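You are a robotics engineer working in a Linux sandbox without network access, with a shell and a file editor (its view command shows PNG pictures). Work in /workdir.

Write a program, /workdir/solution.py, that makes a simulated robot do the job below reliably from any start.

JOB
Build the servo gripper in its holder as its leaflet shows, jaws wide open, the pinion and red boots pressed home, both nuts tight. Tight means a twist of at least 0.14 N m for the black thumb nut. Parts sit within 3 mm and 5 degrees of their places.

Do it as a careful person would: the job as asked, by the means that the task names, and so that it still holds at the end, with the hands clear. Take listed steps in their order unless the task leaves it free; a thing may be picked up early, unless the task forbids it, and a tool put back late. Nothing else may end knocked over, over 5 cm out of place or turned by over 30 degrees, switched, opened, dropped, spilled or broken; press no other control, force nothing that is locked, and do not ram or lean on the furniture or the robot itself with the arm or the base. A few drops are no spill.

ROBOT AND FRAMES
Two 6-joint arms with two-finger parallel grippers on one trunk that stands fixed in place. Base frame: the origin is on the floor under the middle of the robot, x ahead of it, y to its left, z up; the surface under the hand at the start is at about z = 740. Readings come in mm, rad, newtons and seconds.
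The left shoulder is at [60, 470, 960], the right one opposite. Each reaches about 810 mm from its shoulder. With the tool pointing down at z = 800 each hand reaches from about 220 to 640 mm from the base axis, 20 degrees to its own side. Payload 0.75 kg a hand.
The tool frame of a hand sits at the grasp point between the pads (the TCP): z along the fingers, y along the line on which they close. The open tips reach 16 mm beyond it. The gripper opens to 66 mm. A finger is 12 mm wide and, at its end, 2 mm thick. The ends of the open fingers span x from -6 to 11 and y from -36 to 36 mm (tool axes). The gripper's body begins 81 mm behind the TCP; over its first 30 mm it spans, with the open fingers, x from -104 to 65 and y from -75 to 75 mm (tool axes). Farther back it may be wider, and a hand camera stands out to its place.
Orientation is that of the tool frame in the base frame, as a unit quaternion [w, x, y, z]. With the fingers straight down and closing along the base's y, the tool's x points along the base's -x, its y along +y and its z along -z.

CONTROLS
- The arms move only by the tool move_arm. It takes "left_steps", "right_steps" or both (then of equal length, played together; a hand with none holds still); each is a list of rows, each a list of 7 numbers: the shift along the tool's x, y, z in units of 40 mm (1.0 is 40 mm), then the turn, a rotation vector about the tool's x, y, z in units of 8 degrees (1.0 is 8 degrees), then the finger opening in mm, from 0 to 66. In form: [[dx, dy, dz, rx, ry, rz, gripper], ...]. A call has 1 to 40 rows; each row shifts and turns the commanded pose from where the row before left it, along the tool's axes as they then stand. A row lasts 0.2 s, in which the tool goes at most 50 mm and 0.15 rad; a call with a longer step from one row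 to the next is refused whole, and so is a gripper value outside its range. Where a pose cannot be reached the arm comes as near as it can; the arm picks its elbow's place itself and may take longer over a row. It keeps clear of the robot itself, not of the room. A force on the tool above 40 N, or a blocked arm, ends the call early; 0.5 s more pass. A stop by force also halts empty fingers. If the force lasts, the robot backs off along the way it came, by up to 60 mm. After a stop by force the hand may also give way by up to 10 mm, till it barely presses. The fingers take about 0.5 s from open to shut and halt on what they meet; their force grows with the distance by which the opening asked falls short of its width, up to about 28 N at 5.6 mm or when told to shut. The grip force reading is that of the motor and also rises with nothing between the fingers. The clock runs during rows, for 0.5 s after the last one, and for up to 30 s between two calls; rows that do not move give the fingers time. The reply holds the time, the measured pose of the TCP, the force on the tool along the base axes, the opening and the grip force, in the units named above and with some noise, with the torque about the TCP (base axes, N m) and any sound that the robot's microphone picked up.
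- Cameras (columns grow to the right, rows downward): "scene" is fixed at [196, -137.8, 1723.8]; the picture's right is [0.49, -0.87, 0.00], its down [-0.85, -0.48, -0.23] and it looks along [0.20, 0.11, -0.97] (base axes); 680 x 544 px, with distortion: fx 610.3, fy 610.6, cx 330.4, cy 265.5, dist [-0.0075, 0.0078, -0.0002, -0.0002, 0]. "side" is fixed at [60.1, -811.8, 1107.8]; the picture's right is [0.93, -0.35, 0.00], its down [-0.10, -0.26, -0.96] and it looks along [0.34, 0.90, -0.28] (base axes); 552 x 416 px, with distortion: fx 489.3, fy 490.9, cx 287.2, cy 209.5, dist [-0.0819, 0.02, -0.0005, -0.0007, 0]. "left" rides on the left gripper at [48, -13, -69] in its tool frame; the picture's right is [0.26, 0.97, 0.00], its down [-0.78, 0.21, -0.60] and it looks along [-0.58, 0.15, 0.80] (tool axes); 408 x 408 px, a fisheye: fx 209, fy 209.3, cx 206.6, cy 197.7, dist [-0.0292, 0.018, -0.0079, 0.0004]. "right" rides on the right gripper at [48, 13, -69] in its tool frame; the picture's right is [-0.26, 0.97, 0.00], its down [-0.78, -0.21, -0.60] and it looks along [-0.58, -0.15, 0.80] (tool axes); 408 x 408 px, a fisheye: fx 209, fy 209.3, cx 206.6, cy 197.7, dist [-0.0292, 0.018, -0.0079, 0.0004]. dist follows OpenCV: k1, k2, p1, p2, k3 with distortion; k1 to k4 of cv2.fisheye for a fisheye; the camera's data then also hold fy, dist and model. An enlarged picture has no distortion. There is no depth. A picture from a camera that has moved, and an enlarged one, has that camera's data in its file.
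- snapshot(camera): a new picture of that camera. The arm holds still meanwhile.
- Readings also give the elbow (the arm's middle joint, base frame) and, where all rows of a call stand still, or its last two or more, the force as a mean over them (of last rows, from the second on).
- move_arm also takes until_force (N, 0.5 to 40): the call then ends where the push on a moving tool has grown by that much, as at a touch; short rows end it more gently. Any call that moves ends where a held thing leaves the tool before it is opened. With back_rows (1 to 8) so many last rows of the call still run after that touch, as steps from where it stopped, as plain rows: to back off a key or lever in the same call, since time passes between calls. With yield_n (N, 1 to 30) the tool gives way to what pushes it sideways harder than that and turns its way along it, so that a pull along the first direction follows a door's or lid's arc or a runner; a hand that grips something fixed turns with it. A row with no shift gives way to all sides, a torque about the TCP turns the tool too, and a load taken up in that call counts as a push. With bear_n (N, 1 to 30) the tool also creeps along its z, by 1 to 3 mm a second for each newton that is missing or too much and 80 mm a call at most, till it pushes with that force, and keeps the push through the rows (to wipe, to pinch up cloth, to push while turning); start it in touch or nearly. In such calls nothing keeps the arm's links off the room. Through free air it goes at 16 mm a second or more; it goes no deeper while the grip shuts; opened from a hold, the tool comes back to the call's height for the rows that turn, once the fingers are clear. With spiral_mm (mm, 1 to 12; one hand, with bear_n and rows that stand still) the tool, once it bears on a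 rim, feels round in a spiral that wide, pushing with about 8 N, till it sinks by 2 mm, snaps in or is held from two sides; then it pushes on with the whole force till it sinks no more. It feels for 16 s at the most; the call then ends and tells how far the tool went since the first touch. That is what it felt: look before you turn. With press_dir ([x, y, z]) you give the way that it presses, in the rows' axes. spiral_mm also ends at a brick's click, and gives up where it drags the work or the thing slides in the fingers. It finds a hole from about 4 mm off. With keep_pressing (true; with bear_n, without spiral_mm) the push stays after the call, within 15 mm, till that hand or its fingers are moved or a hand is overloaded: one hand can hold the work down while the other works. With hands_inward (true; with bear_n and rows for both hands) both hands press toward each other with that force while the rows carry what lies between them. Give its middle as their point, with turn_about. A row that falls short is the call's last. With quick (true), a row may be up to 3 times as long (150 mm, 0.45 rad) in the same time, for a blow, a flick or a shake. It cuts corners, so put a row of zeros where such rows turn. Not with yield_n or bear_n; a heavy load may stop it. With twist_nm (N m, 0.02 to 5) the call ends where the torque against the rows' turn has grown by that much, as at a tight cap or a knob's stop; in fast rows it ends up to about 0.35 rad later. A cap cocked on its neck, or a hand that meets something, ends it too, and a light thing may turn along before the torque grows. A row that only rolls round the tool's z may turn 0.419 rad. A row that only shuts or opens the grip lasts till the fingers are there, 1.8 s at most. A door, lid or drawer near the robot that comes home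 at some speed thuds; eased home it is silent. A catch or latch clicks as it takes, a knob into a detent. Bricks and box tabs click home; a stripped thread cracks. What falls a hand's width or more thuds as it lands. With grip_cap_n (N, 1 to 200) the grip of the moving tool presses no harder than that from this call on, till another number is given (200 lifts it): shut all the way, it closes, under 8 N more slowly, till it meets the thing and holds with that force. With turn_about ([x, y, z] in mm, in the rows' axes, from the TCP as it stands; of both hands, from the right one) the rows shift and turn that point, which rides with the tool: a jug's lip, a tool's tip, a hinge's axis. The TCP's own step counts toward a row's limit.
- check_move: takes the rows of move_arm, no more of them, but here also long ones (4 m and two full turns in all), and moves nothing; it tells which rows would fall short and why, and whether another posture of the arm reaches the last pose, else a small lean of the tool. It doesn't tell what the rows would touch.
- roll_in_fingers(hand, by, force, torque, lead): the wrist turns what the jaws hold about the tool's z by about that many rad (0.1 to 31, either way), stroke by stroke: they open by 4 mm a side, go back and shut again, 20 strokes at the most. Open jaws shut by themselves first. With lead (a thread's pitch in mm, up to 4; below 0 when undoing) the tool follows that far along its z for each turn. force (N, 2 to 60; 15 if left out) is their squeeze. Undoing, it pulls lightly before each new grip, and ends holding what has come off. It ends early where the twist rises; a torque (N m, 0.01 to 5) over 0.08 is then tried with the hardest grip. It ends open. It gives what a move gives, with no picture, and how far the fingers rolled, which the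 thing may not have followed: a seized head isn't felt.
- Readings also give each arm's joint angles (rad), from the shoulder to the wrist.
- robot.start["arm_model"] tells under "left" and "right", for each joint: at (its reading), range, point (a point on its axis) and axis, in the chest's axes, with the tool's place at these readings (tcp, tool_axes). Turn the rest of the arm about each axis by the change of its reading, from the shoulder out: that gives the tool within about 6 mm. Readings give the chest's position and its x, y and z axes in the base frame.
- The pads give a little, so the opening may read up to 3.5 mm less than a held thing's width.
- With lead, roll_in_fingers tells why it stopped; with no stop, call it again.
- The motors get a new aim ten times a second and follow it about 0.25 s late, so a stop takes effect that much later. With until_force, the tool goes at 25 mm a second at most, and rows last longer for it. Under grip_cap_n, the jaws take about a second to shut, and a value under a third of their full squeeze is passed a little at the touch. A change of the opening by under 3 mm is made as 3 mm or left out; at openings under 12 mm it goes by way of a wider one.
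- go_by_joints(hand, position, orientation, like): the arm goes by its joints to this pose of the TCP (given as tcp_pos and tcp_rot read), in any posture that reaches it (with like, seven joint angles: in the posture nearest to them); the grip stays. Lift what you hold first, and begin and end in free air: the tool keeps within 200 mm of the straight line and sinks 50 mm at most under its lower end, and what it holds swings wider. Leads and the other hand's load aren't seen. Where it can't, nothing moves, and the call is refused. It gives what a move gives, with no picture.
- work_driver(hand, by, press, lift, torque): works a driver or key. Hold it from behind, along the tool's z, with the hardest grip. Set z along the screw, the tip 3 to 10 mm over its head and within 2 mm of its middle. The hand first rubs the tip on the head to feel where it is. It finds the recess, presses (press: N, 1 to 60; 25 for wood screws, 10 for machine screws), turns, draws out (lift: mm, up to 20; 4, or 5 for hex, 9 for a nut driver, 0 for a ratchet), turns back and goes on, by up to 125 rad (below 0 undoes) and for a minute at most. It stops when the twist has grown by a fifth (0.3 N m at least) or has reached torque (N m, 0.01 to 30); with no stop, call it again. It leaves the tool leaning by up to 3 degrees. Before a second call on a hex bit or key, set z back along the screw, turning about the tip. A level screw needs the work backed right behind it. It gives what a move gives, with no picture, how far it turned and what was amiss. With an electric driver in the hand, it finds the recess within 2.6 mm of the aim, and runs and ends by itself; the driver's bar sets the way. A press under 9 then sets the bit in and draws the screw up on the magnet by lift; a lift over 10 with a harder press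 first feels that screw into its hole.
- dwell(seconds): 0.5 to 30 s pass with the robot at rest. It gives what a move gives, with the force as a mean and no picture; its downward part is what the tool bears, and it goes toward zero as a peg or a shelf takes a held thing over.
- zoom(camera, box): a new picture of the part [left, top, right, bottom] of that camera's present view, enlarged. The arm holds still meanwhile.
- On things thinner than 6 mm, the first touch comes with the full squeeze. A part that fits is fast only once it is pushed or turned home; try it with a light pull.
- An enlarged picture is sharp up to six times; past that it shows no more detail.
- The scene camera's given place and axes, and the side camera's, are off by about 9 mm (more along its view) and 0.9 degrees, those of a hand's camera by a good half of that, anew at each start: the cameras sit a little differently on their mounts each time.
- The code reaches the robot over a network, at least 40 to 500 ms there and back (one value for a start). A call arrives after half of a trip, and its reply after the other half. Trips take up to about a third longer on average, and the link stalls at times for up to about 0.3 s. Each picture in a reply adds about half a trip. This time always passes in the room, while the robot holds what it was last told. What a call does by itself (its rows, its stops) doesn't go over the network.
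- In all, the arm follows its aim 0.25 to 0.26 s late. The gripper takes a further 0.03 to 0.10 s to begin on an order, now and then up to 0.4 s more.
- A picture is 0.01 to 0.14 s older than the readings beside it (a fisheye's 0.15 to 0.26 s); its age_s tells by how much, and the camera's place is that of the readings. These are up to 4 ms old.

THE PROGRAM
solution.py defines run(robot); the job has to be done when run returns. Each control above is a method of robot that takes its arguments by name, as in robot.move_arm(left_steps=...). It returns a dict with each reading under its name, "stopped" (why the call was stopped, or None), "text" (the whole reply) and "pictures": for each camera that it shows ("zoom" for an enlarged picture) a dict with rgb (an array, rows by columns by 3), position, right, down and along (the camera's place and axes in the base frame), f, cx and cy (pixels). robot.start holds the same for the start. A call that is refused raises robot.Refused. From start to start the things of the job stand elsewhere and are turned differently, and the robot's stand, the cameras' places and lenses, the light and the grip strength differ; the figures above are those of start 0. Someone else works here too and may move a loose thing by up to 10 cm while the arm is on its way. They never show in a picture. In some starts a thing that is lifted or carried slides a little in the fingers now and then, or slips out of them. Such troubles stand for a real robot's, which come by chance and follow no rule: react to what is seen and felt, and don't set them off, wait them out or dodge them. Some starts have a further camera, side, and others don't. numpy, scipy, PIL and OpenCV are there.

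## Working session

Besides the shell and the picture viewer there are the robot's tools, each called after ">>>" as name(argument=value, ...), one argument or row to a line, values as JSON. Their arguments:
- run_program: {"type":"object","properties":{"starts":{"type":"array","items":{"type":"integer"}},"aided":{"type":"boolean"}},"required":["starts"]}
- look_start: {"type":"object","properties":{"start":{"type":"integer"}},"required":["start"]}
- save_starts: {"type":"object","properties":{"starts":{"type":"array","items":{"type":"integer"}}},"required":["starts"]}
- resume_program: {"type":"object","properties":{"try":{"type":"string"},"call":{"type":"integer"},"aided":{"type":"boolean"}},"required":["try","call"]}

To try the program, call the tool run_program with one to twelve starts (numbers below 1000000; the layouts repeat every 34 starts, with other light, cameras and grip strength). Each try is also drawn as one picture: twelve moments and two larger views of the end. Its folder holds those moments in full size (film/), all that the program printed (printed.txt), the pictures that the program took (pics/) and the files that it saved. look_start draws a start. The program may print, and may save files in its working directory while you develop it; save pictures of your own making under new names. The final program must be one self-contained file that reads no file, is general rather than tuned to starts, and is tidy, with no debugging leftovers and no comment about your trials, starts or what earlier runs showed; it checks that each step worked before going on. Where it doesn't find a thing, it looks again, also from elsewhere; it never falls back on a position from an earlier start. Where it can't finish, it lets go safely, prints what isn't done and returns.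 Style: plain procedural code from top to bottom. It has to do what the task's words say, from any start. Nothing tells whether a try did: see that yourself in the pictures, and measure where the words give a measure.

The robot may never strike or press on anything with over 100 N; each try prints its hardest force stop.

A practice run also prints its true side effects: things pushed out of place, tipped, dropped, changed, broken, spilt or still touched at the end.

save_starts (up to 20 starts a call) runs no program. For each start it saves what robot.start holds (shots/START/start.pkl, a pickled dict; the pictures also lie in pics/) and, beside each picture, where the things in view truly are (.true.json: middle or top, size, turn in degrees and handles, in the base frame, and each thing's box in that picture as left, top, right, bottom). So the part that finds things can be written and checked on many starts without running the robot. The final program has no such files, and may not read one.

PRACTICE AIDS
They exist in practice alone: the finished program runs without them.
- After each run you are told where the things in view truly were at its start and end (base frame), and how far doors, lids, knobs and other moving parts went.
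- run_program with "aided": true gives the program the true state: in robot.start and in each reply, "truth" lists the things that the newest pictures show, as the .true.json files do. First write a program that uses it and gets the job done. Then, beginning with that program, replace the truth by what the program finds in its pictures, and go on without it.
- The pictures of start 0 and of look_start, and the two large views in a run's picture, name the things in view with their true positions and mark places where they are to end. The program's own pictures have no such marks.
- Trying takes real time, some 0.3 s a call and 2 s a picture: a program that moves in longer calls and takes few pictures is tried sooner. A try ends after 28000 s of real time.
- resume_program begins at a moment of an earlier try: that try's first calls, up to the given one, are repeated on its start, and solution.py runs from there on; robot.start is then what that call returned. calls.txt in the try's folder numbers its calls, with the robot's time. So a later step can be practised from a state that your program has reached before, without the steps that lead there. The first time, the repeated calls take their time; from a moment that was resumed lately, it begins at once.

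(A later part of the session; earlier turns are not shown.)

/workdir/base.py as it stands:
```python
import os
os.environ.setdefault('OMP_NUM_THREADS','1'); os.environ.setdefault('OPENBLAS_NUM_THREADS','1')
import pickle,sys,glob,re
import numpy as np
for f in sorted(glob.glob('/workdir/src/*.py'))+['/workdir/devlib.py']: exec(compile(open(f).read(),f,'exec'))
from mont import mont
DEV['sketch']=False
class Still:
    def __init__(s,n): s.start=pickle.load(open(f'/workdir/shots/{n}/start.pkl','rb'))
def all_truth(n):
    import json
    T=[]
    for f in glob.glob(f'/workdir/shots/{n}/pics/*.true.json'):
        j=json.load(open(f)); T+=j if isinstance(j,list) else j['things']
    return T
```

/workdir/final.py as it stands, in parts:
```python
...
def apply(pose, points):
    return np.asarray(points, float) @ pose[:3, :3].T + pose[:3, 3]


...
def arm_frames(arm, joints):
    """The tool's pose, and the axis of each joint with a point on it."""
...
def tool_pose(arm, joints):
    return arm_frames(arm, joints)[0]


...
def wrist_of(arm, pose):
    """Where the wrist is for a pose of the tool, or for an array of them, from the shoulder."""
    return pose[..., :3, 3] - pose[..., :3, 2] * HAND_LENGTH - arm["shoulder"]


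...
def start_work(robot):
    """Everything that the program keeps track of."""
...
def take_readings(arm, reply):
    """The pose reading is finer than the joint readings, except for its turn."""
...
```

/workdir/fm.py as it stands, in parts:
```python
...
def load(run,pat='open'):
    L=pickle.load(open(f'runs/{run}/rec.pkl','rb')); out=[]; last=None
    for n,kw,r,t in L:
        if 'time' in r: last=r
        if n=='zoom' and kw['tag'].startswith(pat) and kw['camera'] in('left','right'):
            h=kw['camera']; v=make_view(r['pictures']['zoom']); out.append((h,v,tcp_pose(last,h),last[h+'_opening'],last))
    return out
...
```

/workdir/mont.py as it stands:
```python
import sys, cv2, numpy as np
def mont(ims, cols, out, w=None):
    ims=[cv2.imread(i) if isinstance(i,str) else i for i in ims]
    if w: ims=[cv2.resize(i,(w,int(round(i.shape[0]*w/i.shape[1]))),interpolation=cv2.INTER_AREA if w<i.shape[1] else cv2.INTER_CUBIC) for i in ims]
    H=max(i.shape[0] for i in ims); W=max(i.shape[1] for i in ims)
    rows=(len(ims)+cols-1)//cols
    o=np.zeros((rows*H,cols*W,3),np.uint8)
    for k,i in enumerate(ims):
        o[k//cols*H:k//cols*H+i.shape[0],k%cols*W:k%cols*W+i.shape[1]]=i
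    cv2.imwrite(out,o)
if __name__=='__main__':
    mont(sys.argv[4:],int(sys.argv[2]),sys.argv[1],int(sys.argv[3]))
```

View /workdir/v/a.png

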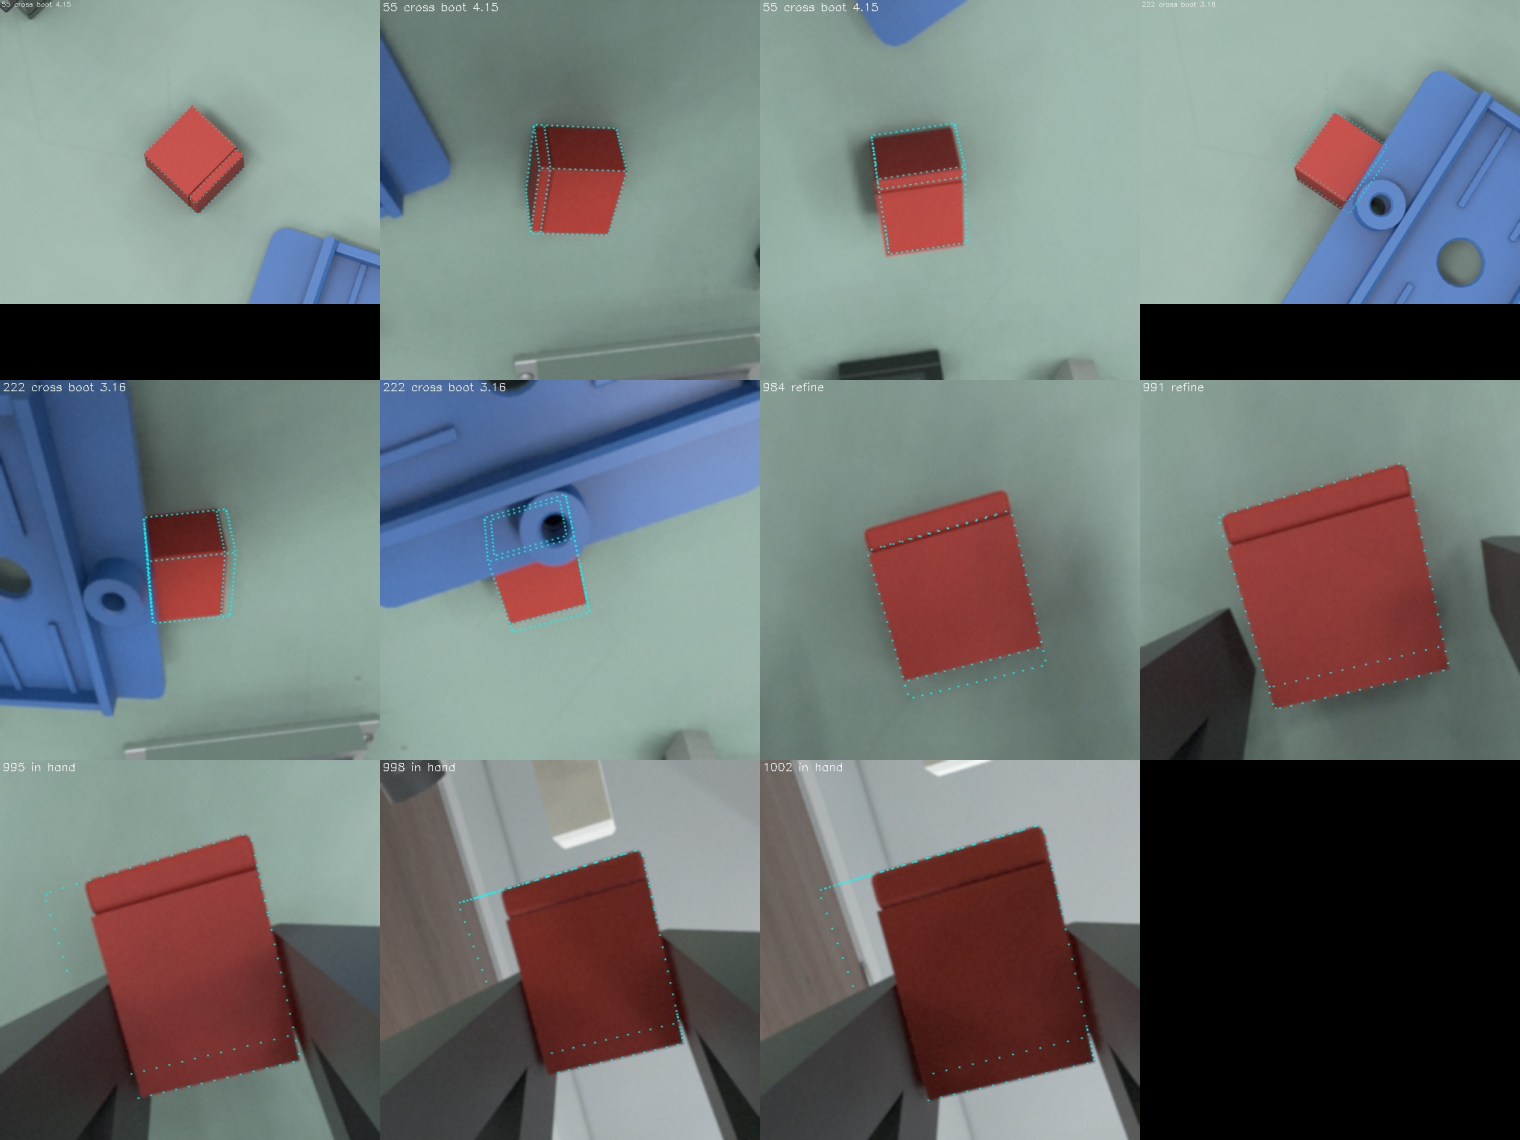

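```bash
cd /workdir && for d in runs/029_start*; do awk -v d=$d '/plan boot/{b=1} b&&/gripped/{printf "\n%s grip %s/%s ", d,$4,$5} b&&/ peck /{n++; printf "p"} b&&/rubbed/{printf "r"} b&&/in hand/{printf " y%s", $9} b&&/FAILED/{printf " FAILED"}' $d/log.txt; done | cut -c6-200; echo; grep -A32 "gripped 18.2 22.5" runs/029_start0/log.txt | head -48 | cut -c1-170
```

```text
029_start11 grip 18.2/22.5  y[0.7 y[0.1 y[0.ppp y[-0.1r
029_start11 grip 19.1/23.7  y[-1.3 y[0.1
029_start11 grip 18.2/22.5  y[-0. y[-0.9 y[0.1ppp y[-0.4ppp y[-0.2
029_start12 grip 18.3/22.5  y[-1.2 y[0.2 y[0.ppp y[0.
029_start12 grip 17.8/22.5  y[-0.2 y[-0.
029_start12 grip 18.3/22.5  y[-0.8 y[-0.1 y[0.ppp y[0.
029_start13 grip 18.2/22.5  y[-0.7 y[-0.2 y[0.1ppp y[0.
029_start13 grip 18.2/22.5  y[-0.6 y[-1.1 y[0.ppp y[-0.
029_start15 grip 18.0/22.5  y[1.3 y[-0.8 y[0.ppp y[-0.3
029_start15 grip 18.1/22.5  y[-0.5 y[-0.1 y[-0.ppp y[-0.1
029_start16 grip 18.0/22.5  y[-0.9 y[-0. y[-0.pp y[0.
029_start16 grip 18.0/22.5  y[-0.1 y[0.7 y[-0.ppp y[-0.
029_start18 grip 18.0/22.5  y[-0. y[-0.1 y[0.1p y[-0.
029_start18 grip 19.2/23.7  y[-1.4 y[0.
029_start18 grip 18.7/22.5  y[-0.5 y[0.1 y[0.1pp y[0.
029_start19 grip 18.4/22.5  y[-0.2 y[-0.1 y[-0.1ppp y[0.4
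029_start19 grip 18.2/22.5  y[-0.9 y[-1.6
029_start19 grip 18.4/22.5  y[1.2 y[0. y[0.pp y[0.
029_start4 grip 18.2/22.5  y[0.1 y[-0.3 y[-0.ppp y[-0.1
029_start4 grip 18.5/22.5  y[0.9 y[1.6 y[-0.1ppp y[-0.2ppp y[0.
029_start5 grip 18.8/22.5  y[-0.2 y[-0.1 y[-0.pp y[0.1
029_start5 grip 18.2/22.5  y[-1.6 y[-0.2 y[0.1ppp y[0.2
029_start6 grip 25.8/32.470066319747986  y[1.3 y[-0.4
029_start6 grip 39.1/40  y[0.8 y[-2.6 y[-0.1ppp y[0.4
029_start6 grip 48.3/49.2  y[1.9 y[-0.3 y[0.ppp y[0.
029_start6 grip 10.6/12  y[0.3 y[0.4 y[-0.ppp y[-0.1
029_start6 grip 14.8/16  y[-0.1 y[0.2 y[0.ppp y[-0.ppp y[-0.1
029_start6 grip 14.8/16  y[-0.5 y[-0.1 y[-0.1pp y[0.1
029_start6 grip 35.3/36  y[-0.5
029_start6 grip 35.3/36  y[-0.6 y[-0. y[-0.ppp y[-0.
029_start6 grip 20.5/21.4  y[-0.9 y[0.2 y[-0.ppp y[0.2
029_start6 grip 20.5/21.4  y[0.2 y[-0. y[-0.1 y[-0.3ppp y[-0.2 y[-0.4
029_start6 grip 18.2/22.5  y[0.1 y[-1.1 FAILED y[0.6 FAILED FAILED
029_start6 grip 18.2/22.5  y[0. y[0.2 y[0.ppp y[-0.1
029_start6 grip 17.9/22.5  y[0.2 y[-4.8 y[-1.1 y[-0.1
029_start6 grip 18.2/22.5  y[0.5 y[-0.1 y[0.1pp y[-0.1
029_start7 grip 18.6/22.5  y[0.4 y[0. y[0.1ppp y[-0.
029_start7 grip 18.3/22.5  y[0.7 y[-0.1 y[-0.ppp y[0.
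029_start8 grip 18.4/22.5  y[1.6 FAILED y[-0. y[-0.
029_start8 grip 18.1/22.5  y[0.1 y[-0.1 y[0.ppp y[0.
029_start8 grip 18.5/22.5  y[-0.1 y[-1. FAILED y[0.4 y[0.1
029_start8 grip 18.4/22.5  y[0.1 y[0. y[-0.ppp y[0.1
grep: runs/029_start0/log.txt: No such file or directory
```

```bash
cd /workdir && grep -A26 "gripped 18.* 22.5" runs/029_start13/log.txt | grep -E "in hand|peck|slid|rubbed|pressed|gripped"| cut -c1-130;  grep -A40 "gripped 18.5 22.5" runs/029_start4/log.txt | grep -E "in hand|peck|slid|rubbed|pressed|gripped" | cut -c1-130; grep -h -A4 "gripped 1[789].* 22.5" runs/029_start*/log.txt | grep "in hand" | cut -c1-70 | awk '{print $10}' | tr '\n' ' '; grep -B6 "FAILED boot" runs/029_start8/log.txt runs/029_start6/log.txt | cut -c1-200
```

```text
730 1208 gripped 18.2 22.5 [([343.0, -139.0, 749.0], 179.0, 90, [740.0, 759.0]), ([286.0, -47.0, 749.0], -150.0, 90, [740.0, 759.0
732 1210 in hand found 0.60 n 99 [-0.7 -2.1 0.3 1.1 0.6 1.3]
735 1221 in hand found 0.64 n 98 [-0.2 -0. 0.5 0.3 -0.3 -0. ]
739 1223 in hand found 0.57 n 100 [0.1 -0. -0.2 -0. 0.2 -0.1]
743 1228 peck (0, 0) 3.5 [-0.2 -0.6 -2. -0.5 0.4 0. ] [0. -1. 4.]
744 1229 peck (0, 0) 6.0 [-0.5 -1.1 -2.9 -0.8 0.7 -0.1] [-5. -2. 6.]
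745 1234 peck (0, 0) None [1.2 -3.2 -11.2 -0.9 0. 0. ] [3. 1. 2.]
747 1234 in hand found 0.71 n 130 [0. 2.1 -0.1 -0.7 0. -0.4]
749 1237 slid [-0.1 -0.2 3.4 0.5 0.6 -0.2] [-2. -2. 4.]
750 1238 slid [-0.7 0.4 0.9 0.6 1. -0.4] [-5. -2. 6.]
751 1239 slid [-1.1 0.6 0.8 0.5 1.2 -0.5] [-7. -4. 8.]
752 1240 pressed 7 [34.7 0.8 79.2] [0. -0.4 10.5] ''
791 1301 gripped 18.2 22.5 [([343.0, -138.0, 749.0], 27.0, 90, [740.0, 759.0]), ([485.0, -95.0, 831.0], -90.0, 0, [819.0, 843.0])]
793 1303 in hand found 0.59 n 100 [-0.6 -2.1 1.2 -0.5 -0.8 -0.1]
797 1316 in hand found 0.52 n 99 [-1.1 -0.1 2.7 -0.4 -3. -0.3]
801 1318 in hand found 0.50 n 100 [0. 0. -0.2 -0. -0. -0. ]
806 1324 peck (0, 0) 3.5 [1.2 -1. -3.8 -0.4 -0.9 1.1] [1. -0. 3.]
807 1324 peck (0, 0) 6.0 [1.4 -0.7 -4.1 -0.4 -1. 1. ] [3. 1. 2.]
808 1330 peck (0, 0) None [0.5 -0.7 -10.3 -0.3 -1.7 0.8] [-4. -4. 3.]
810 1330 in hand found 0.49 n 119 [-0. 2.3 0. 0.1 -0.1 0.2]
812 1332 slid [-0.5 0.9 7. -1.1 -1.4 0.5] [-4. -2. 4.]
813 1333 slid [-0.9 0.4 3.3 -1.2 -1.2 0.5] [-5. -3. 5.]
814 1334 slid [-0.7 0.2 -0.7 -1.3 -1.2 0.6] [-9. -5. 5.]
815 1336 pressed 7 [-40.3 0.4 76.2] [-0.5 -0.4 9.1] ''
967 1650 gripped 18.5 22.5 [([459.0, 128.0, 749.0], 155.0, 90, [740.0, 759.0]), ([535.0, -45.0, 831.0], -90.0, 0, [819.0, 843.0])]
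969 1652 in hand found 0.60 n 138 [0.9 1.7 0.1 0.7 3.4 -0.4]
972 1659 in hand found 0.63 n 139 [1.6 0.1 1.5 -0.5 1.2 0.1]
976 1662 in hand found 0.60 n 137 [-0.1 -0. 0.1 0. -0. 0. ]
981 1668 peck (0, 0) 3.5 [-0.4 -0.7 -0.7 -0.2 0.8 0.6] [-4. 1. 5.]
982 1670 peck (0, 0) 6.0 [-0.2 -0.3 -0.7 -0.3 0.5 0.8] [-9. 4. 7.]
983 1675 peck (0, 0) None [1. -0.8 -2. -0.1 0.4 0.7] [8. -5. 4.]
987 1678 in hand found 0.73 n 141 [-0.2 -2. -0.4 -1. 0.1 1.6]
993 1685 peck (0, 0) 3.5 [-0.7 0.2 -2.6 0.7 0.4 0.2] [-6. 2. 6.]
994 1686 peck (0, 0) 6.0 [-0.8 0. -2.9 0.6 0.3 0.2] [-10. 4. 6.]
995 1692 peck (0, 0) None [-2. -2.5 -13.3 0. 1.1 0.3] [2. -2. 2.]
997 1692 in hand found 0.64 n 112 [0. -0. 0.1 -0.1 -0. -0. ]
999 1695 slid [0.5 -0.7 2.6 0.6 -0.1 0.9] [-0. 1. 4.]
1000 1696 slid [0.5 -0.7 1.1 0.6 -0.6 1. ] [-4. 2. 6.]
1001 1697 slid [0.9 0.3 0.8 0.7 -0.5 1.2] [0. -0. 5.]
1002 1699 pressed 7 [-39.1 0.7 79.2] [0.4 1.7 11. ] ''
-1.9 0. 2. 0.1 -1.9 -0. -2.1 -0.1 -1.9 -0. -2.1 -0. -2.1 -0.1 -2.1 -0.1 -2.2 -0.1 -2. 0. 2.3 0. -1.9 -0.1 -1.5 -0.2 -1.5 0. -1.6 -0.1 1.8 -0. -1.8 -0. 1.7 0.1 1.8 0. 2.1 0. 2.1 0. -2. 0. 0.4 0.2 0.1 2.2 0. -1.7 0. -2. -0. -1.5 0. -1.8 0.2 1.8 0.1 -1.9 0. runs/029_start8/log.txt-771 1412 sink 0 [-0.5 -0.2 -0.1] [-1. -1. 4.]
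runs/029_start8/log.txt-772 1412 refine right found 0.60 n 109 surprise 0.6 [-0.4 -0.5 0.3 -0.2 -0.1 -0. ]
runs/029_start8/log.txt-772 1412 part boot True [-0.3 -0.2 0. 0. 0. 0. ]
runs/029_start8/log.txt-774 1416 gripped 18.4 22.5 [([289.0, 6.0, 749.0], -174.0, 90, [740.0, 759.0]), ([370.0, -148.0, 749.0], 26.0, 90, [740.0, 759.0])]
runs/029_start8/log.txt-774 1416 slip [1.5 0.7 -1.3 0.4 -0.1 -0. ]
runs/029_start8/log.txt-776 1419 in hand found 0.69 n 108 [1.6 -1.5 0.7 1.8 8.2 0.7]
runs/029_start8/log.txt:776 1419 BUILD FAILED boot held [([289.0, 6.0, 749.0], -174.0, 90, [740.0, 759.0]), ([370.0, -148.0, 774.0], 25.0, 90, [765.0, 784.0])]
--
runs/029_start8/log.txt-871 1584 part boot True [-0.1 -0.2 0. 0. 0. -0.2]
runs/029_start8/log.txt-873 1588 gripped 18.5 22.5 [([289.0, 5.0, 749.0], -60.0, 90, [740.0, 759.0]), ([485.0, 5.0, 831.0], -90.0, 0, [819.0, 843.0])]
runs/029_start8/log.txt-873 1588 slip [-1. -0.5 -1.9 0.7 -0.2 -0.1]
runs/029_start8/log.txt-875 1590 in hand found 0.65 n 108 [-0.1 1.8 0.6 0.8 -0.5 -0.2]
runs/029_start8/log.txt-879 1604 in hand found 0.54 n 108 [-1. 0.1 2.7 -0.1 -4.4 0.1]
runs/029_start8/log.txt-880 1604 refine left found 0.54 n 164 surprise 1.2 [0.1 0.6 0.9 0. -0.1 0.2]
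runs/029_start8/log.txt:880 1604 BUILD FAILED boot held [([485.0, 77.0, 875.0], 89.0, 2, [862.0, 887.0]), ([485.0, 5.0, 831.0], -90.0, 0, [819.0, 843.0])]
--
runs/029_start6/log.txt-844 1474 part boot True [-0.2 0.1 0. 0. 0. -0.3]
runs/029_start6/log.txt-846 1478 gripped 18.2 22.5 [([512.0, -130.0, 749.0], -58.0, 90, [740.0, 759.0]), ([530.0, 151.0, 749.0], -65.0, 90, [740.0, 759.0])]
runs/029_start6/log.txt-846 1478 slip [-0.2 0.2 -1.3 0.2 -0.6 0.1]
runs/029_start6/log.txt-848 1480 in hand found 0.60 n 111 [0.1 2.1 -0.4 -0.1 0.4 -0.1]
runs/029_start6/log.txt-851 1488 in hand found 0.59 n 107 [-1.1 0. 2.8 0.1 -6.3 0. ]
runs/029_start6/log.txt-852 1488 refine left found 0.37 n 208 surprise 2.9 [-0.6 -0.9 0.4 -0.2 0.2 -0. ]
runs/029_start6/log.txt:852 1488 BUILD FAILED boot held [([512.0, -130.0, 749.0], -58.0, 90, [740.0, 759.0]), ([487.0, -45.0, 870.0], 89.0, 1, [858.0, 883.0])]
--
runs/029_start6/log.txt-880 1540 TEXT right hand out of reach, approached as far as the arm can: row 1 (row 1: the arm would meet the robot's body; short by 5.0 mm and 0.0 rad)
runs/029_start6/log.txt-880 1540 settle [-1.2 -3.3 -22.8] [-2. -6. 2.]
runs/029_start6/log.txt-881 1541 TEXT right hand out of reach, approached as far as the arm can: row 1 (row 1: the arm would meet the robot's body; short by 4.0 mm and 0.0 rad)
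runs/029_start6/log.txt-881 1541 settle [-1.2 -3.3 -22.7] [-1. -6. 2.]
runs/029_start6/log.txt-882 1542 TEXT right hand out of reach, approached as far as the arm can: row 1 (row 1: the arm would meet the robot's body; short by 5.0 mm and 0.0 rad)
runs/029_start6/log.txt-882 1542 settle [-1.1 -3.2 -22.7] [-2. -5. 2.]
runs/029_start6/log.txt:883 1544 PICK FAILED boot [([512.0, -130.0, 749.0], -58.0, 90, [740.0, 759.0]), ([333.0, -4.0, 749.0], 1.0, 90, [740.0, 759.0])]
--
runs/029_start6/log.txt-902 1591 TEXT right hand out of reach, approached as far as the arm can: row 1 (row 1: the arm would meet the robot's body; short by 4.0 mm and 0.0 rad)
runs/029_start6/log.txt-902 1591 settle [-1.4 -2. -22.3] [-3. -5. 3.]
runs/029_start6/log.txt-903 1592 TEXT right hand out of reach, approached as far as the arm can: row 1 (row 1: the arm would meet the robot's body; short by 4.0 mm and 0.0 rad)
runs/029_start6/log.txt-903 1592 settle [-1.5 -2.1 -22.2] [-2. -5. 3.]
runs/029_start6/log.txt-904 1593 TEXT right hand out of reach, approached as far as the arm can: row 1 (row 1: the arm would meet the robot's body; short by 5.0 mm and 0.0 rad)
runs/029_start6/log.txt-904 1593 settle [-1.5 -2.2 -22.1] [-2. -4. 2.]
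runs/029_start6/log.txt:905 1595 PICK FAILED boot [([512.0, -130.0, 749.0], -58.0, 90, [740.0, 759.0]), ([333.0, -4.0, 749.0], 1.0, 90, [740.0, 759.0])]
```

```bash
cd /workdir && cat > t72.py <<'EOF'
from base import *
seen=set()
for f in sorted(glob.glob('runs/02[6-9]_*/rec.pkl')+glob.glob('runs/03*_*/rec.pkl')):
    C=pickle.load(open(f,'rb')); st=C[0][2]
    class R: start=dict(st,pictures={k:dict(p,rgb=np.zeros((10,10,3))) for k,p in st['pictures'].items()})
    try: work=start_work(R)
    except Exception as e: continue
    for n,(name,kw,r) in enumerate(C):
        t=r.get('text','')
        if "robot's body" in t or 'meet' in t:
            h='left' if 'left_steps' in kw else 'right'; a=work['arms'][h]; take_readings(a,r); T=tool_pose(a,a['joints'])
            key=(f,h,tuple((T[:3,3]/15).round()))
            if key in seen: continue
            seen.add(key)
            w=wrist_of(a,T); P=apply(T,HAND_POINTS); k=P[:,0].argmin(); el=arm_frames(a,a['joints'])[2][2]
            print(f[5:-8],n,h,'tcp',T[:3,3].round(),'wrist',(w+a['shoulder']).round(),'hand min x',P[k].round(),'elbow',el.round(),'q',a['joints'].round(2),re.findall(r'the arm would[^;)]*',t)[:1])
EOF
python3 t72.py; cat solution.py | head -30
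```

```text
026_start1 204 right tcp [245. 148. 822.] wrist [138.  84. 978.] hand min x [ 72.  79. 976.] elbow [  99. -193. 1085.] q [ 1.43  0.96  0.98 -0.69  0.87 -1.95] ["the arm would meet the robot's body"]
026_start1 271 right tcp [240. 140. 817.] wrist [135.  81. 976.] hand min x [ 70.  75. 975.] elbow [  98. -195. 1088.] q [ 1.44  0.94  1.01 -0.67  0.88 -1.98] ["the arm would meet the robot's body"]
026_start1 296 right tcp [242. 144. 817.] wrist [139.  84. 977.] hand min x [ 74.  78. 976.] elbow [  99. -193. 1084.] q [ 1.43  0.96  0.98 -0.65  0.89 -1.99] ["the arm would meet the robot's body"]
import sys; sys.path.insert(0,'/workdir')
from base import *
import base
def body(robot):
    DEV['sketch']=True
    work=resumed(robot,'031_start0',456)
    R=work['arms']['right']; L=work['arms']['left']
    T=true_tool(work,R)
    hand=[(make_shape([b]),T) for b in [block(-25, 25, -76, 76, -110, -80), block(38, 65, -25, 25, -86, -57), block(-104, -62, -23, 23, -125, -87)]]
    roots=[(make_shape([{'corners':FINGERS[s]['pieces'][1],'edges':np.vstack([segment(FINGERS[s]['pieces'][1][a],FINGERS[s]['pieces'][1][b]) for a,b in [(3*k+2,3*((k+1)%9)+2) for k in range(9)]+[(3*k,3*((k+1)%9)) for k in range(9)]])}]),T@shift(0,s*R['opening']/2,0)) for s in SIDES] if False else []
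    p=np.array([535,-65,805.])
    def shot(cam,tag,size=60):
        v=take_view(work,cam,p+size*np.vstack([np.eye(3),-np.eye(3)]),0)
        im=draw(v,[],(),1.5); E=inverse(true_camera(work,v))
        cv2.imwrite('dbg_%s_raw.png'%tag,im)
        for P,col in((HAND_POINTS,(255,0,0)),(finger_points(R['opening']),(0,0,255))):
            for u in project(v,apply(E@T,P)): cv2.circle(im,tuple(int(x) for x in u*1.5),1,col,-1)
        cv2.imwrite('dbg_%s.png'%tag,im)
    shot('side','side'); shot('scene','scene')
    for k,(lean,swing,d) in enumerate([(70,-20,150),(60,20,150),(75,-50,170)]):
        h=np.arctan2(*(p-L['shoulder'])[1::-1])
        pose=shift(p)@tool_along(h+swing*DEG,lean*DEG,True)@shift(15,0,-d)
        note(k,posture_cost(L,pose,True),lowest_point(L,pose))
        if posture_cost(L,pose,True)<50 and lowest_point(L,pose)>770:
            travel(work,L,pose,66); shot('left','left%d'%k)
def run(robot): dev_run(robot,body)Traceback (most recent call last):
  File "/workdir/t72.py", line 11, in <module>
    h='left' if 'left_steps' in kw else 'right'; a=work['arms'][h]; take_readings(a,r); T=tool_pose(a,a['joints'])
                                                                    ~~~~~~~~~~~~~^^^^^
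  File "/workdir/src/f_calibration.py", line 56, in take_readings
    joints = np.delete(reply[hand + "_joint angles"], 2)
                       ~~~~~^^^^^^^^^^^^^^^^^^^^^^^^
KeyError: 'left_joint angles'
```

```bash
cd /workdir && sed -i "s/if \"robot's body\" in t or 'meet' in t:/if name=='move_arm' and (\"robot's body\" in t or 'meet' in t):/" t72.py && python3 t72.py; grep -l check_move runs/*/calls.txt
```

```text
026_start1 204 right tcp [245. 148. 822.] wrist [138.  84. 978.] hand min x [ 72.  79. 976.] elbow [  99. -193. 1085.] q [ 1.43  0.96  0.98 -0.69  0.87 -1.95] ["the arm would meet the robot's body"]
026_start1 271 right tcp [240. 140. 817.] wrist [135.  81. 976.] hand min x [ 70.  75. 975.] elbow [  98. -195. 1088.] q [ 1.44  0.94  1.01 -0.67  0.88 -1.98] ["the arm would meet the robot's body"]
026_start1 296 right tcp [242. 144. 817.] wrist [139.  84. 977.] hand min x [ 74.  78. 976.] elbow [  99. -193. 1084.] q [ 1.43  0.96  0.98 -0.65  0.89 -1.99] ["the arm would meet the robot's body"]
028_start14 296 left tcp [323. -38. 761.] wrist [252. -36. 948.] hand min x [181. -59. 841.] elbow [ 158.  211. 1090.] q [ 1.21  0.94  1.13 -0.41  0.97 -1.73] ["the arm would meet the robot's body"]
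028_start14 829 left tcp [316. -19. 775.] wrist [157.  -8. 896.] hand min x [108. -38. 893.] elbow [ 114.  205. 1103.] q [ 1.37  0.89  1.44 -1.21  0.96  2.17] ["the arm would meet the robot's body"]
029_start6 877 right tcp [324.   5. 788.] wrist [229.   5. 964.] hand min x [170.  33. 973.] elbow [ 145. -231. 1130.] q [ 1.23  0.78  1.37 -0.6   0.9  -1.63] ["the arm would meet the robot's body"]
029_start6 903 right tcp [324.   3. 787.] wrist [230.   4. 964.] hand min x [172.  33. 973.] elbow [ 146. -231. 1130.] q [ 1.23  0.79  1.37 -0.6   0.91 -1.63] ["the arm would meet the robot's body"]
031_start16 1142 right tcp [324.  -9. 778.] wrist [245.  -1. 961.] hand min x [178. -18. 852.] elbow [ 154. -233. 1129.] q [ 1.19  0.79  1.37 -0.5   0.92 -1.56] ["the arm would meet the robot's body"]
runs/027_start1/calls.txt
```

```bash
cd /workdir && python3 mont.py v/a.png 2 700 start0/pics/000_scene.png start0/pics/000_side.png; grep -n -B2 -A2 "robot's body" runs/029_start6/log.txt | head -20 | cut -c1-220; grep -c check_move runs/027_start1/calls.txt; grep -l check_move *.py; head -c 1500 runs/027_start1/log.txt
```

```text
727-875 1533 refine right found 0.73 n 107 surprise 0.6 [0.1 0.6 0.8 0.1 -0.1 -0.2]
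728-875 1533 part boot True [-0.1 0.3 0. 0. 0. -0.2]
729:877 1536 TEXT right hand out of reach, approached as far as the arm can: row 2 (row 2: the arm would meet the robot's body; short by 3.0 mm and 0.0 rad)
730-877 1536 sink 14 [-1.3 -3.3 -9.1] [-2. -8. 2.]
731:878 1538 TEXT right hand out of reach, approached as far as the arm can: row 1 (row 1: the arm would meet the robot's body; short by 5.0 mm and 0.0 rad)
732-878 1538 sink 5 [-1.2 -3.2 -18. ] [-2. -6. 2.]
733:879 1539 TEXT right hand out of reach, approached as far as the arm can: row 1 (row 1: the arm would meet the robot's body; short by 5.0 mm and 0.0 rad)
734-879 1539 sink 0 [-1.1 -3.2 -23. ] [-1. -5. 2.]
735:880 1540 TEXT right hand out of reach, approached as far as the arm can: row 1 (row 1: the arm would meet the robot's body; short by 5.0 mm and 0.0 rad)
736-880 1540 settle [-1.2 -3.3 -22.8] [-2. -6. 2.]
737:881 1541 TEXT right hand out of reach, approached as far as the arm can: row 1 (row 1: the arm would meet the robot's body; short by 4.0 mm and 0.0 rad)
738-881 1541 settle [-1.2 -3.3 -22.7] [-1. -6. 2.]
739:882 1542 TEXT right hand out of reach, approached as far as the arm can: row 1 (row 1: the arm would meet the robot's body; short by 5.0 mm and 0.0 rad)
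740-882 1542 settle [-1.1 -3.2 -22.7] [-2. -5. 2.]
741-883 1544 PICK FAILED boot [([512.0, -130.0, 749.0], -58.0, 90, [740.0, 759.0]), ([333.0, -4.0, 749.0], 1.0, 90, [740.0, 759.0])]
--
752-897 1585 refine right found 0.74 n 110 surprise 0.5 [-0.6 1.2 0.6 0.1 -0.2 -0.1]
753-897 1585 part boot True [-0.8 0.9 0. 0. 0. -0.1]
754:899 1588 TEXT right hand out of reach, approached as far as the arm can: row 1 (row 1: the arm would meet the robot's body; short by 4.0 mm and 0.0 rad)
755-899 1588 sink 14 [-1.4 -1.8 -8.6] [-2. -6. 3.]
650
t54.py
656 167 END cpu 2
```

View /workdir/v/a.png

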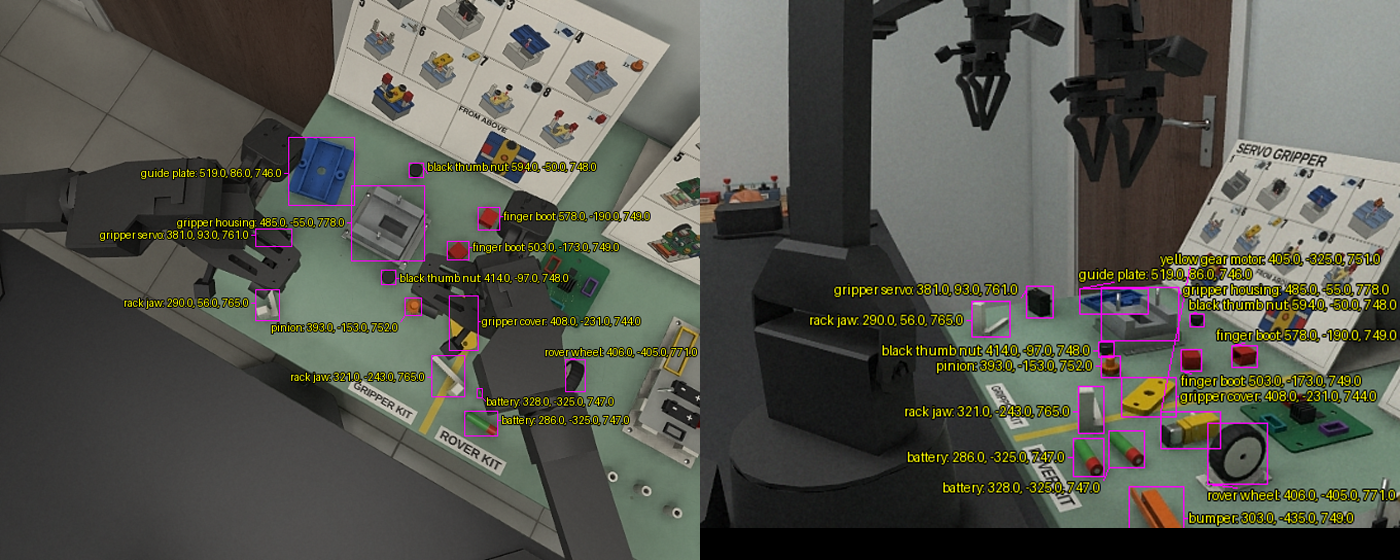

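```bash
cd /workdir && cat t54.py; ls runs/027_start1; python3 - <<'EOF'
import pickle
C=pickle.load(open('/workdir/runs/027_start1/rec.pkl','rb'))
k=0
for n,kw,r in C:
    if n=='check_move' and 'body' in r['text']:
        print(r['text'][:400]); k+=1
        if k>3: break
print([r['text'] for n,kw,r in C if n=='check_move'][:3])
EOF
```

```text
from base import *
for f in sorted(glob.glob('runs/*_start*/rec.pkl')):
    try: R=pickle.load(open(f,'rb'))
    except Exception: continue
    c=[(kw,r) for name,kw,r in R if name=='check_move']
    if c: print(f,len(c)); print(set(re.sub(r'[\d.]+','N',r['text'])[:330] for kw,r in c)); print(c[0][1].keys())
for f,i,h in (('028_start14',296,'left'),('028_start14',829,'left'),('029_start6',877,'right'),('029_start6',899,'right')):
    R=pickle.load(open(f'runs/{f}/rec.pkl','rb')); r=R[i][2]
    o='left' if h=='right' else 'right'
    print(f,i,r[h+'_joint angles'],read_pose(r,h)[:3,0].round(2),'other',r[o+'_tcp_pos'],[l for l in r['text'].split('\n') if 'reach' in l][0][:150])
body.pkl
calls.txt
film
film.png
log.txt
pics
printed.txt
rec.pkl
solution.py
left hand would fall short: row 8 (row 8: the arm would meet the robot's body; short by 15.0 mm and 0.262 rad; another posture of the arm reaches the last pose)
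left hand would fall short: row 8 (row 8: the arm would meet the robot's body; short by 17.0 mm and 0.175 rad; no clear posture reaches the last pose from here; it does with the tool turned by [-0.122, 0.227, -0.035] rad about the base axes)
left hand would fall short: row 8 (row 8: the arm would meet the robot's body; short by 2.0 mm and 0.052 rad; no clear posture reaches the last pose from here; it does with the tool turned by [-0.244, 0.07, -0.052] rad about the base axes)
left hand would fall short: row 7, 8 (row 7: the arm would meet the robot's body; short by 16.0 mm and 0.332 rad; no clear posture reaches the last pose from here; it does with the tool turned by [-0.087, 0.244, 0.0] rad about the base axes)
['every row is in reach', 'every row is in reach', 'every row is in reach']
```

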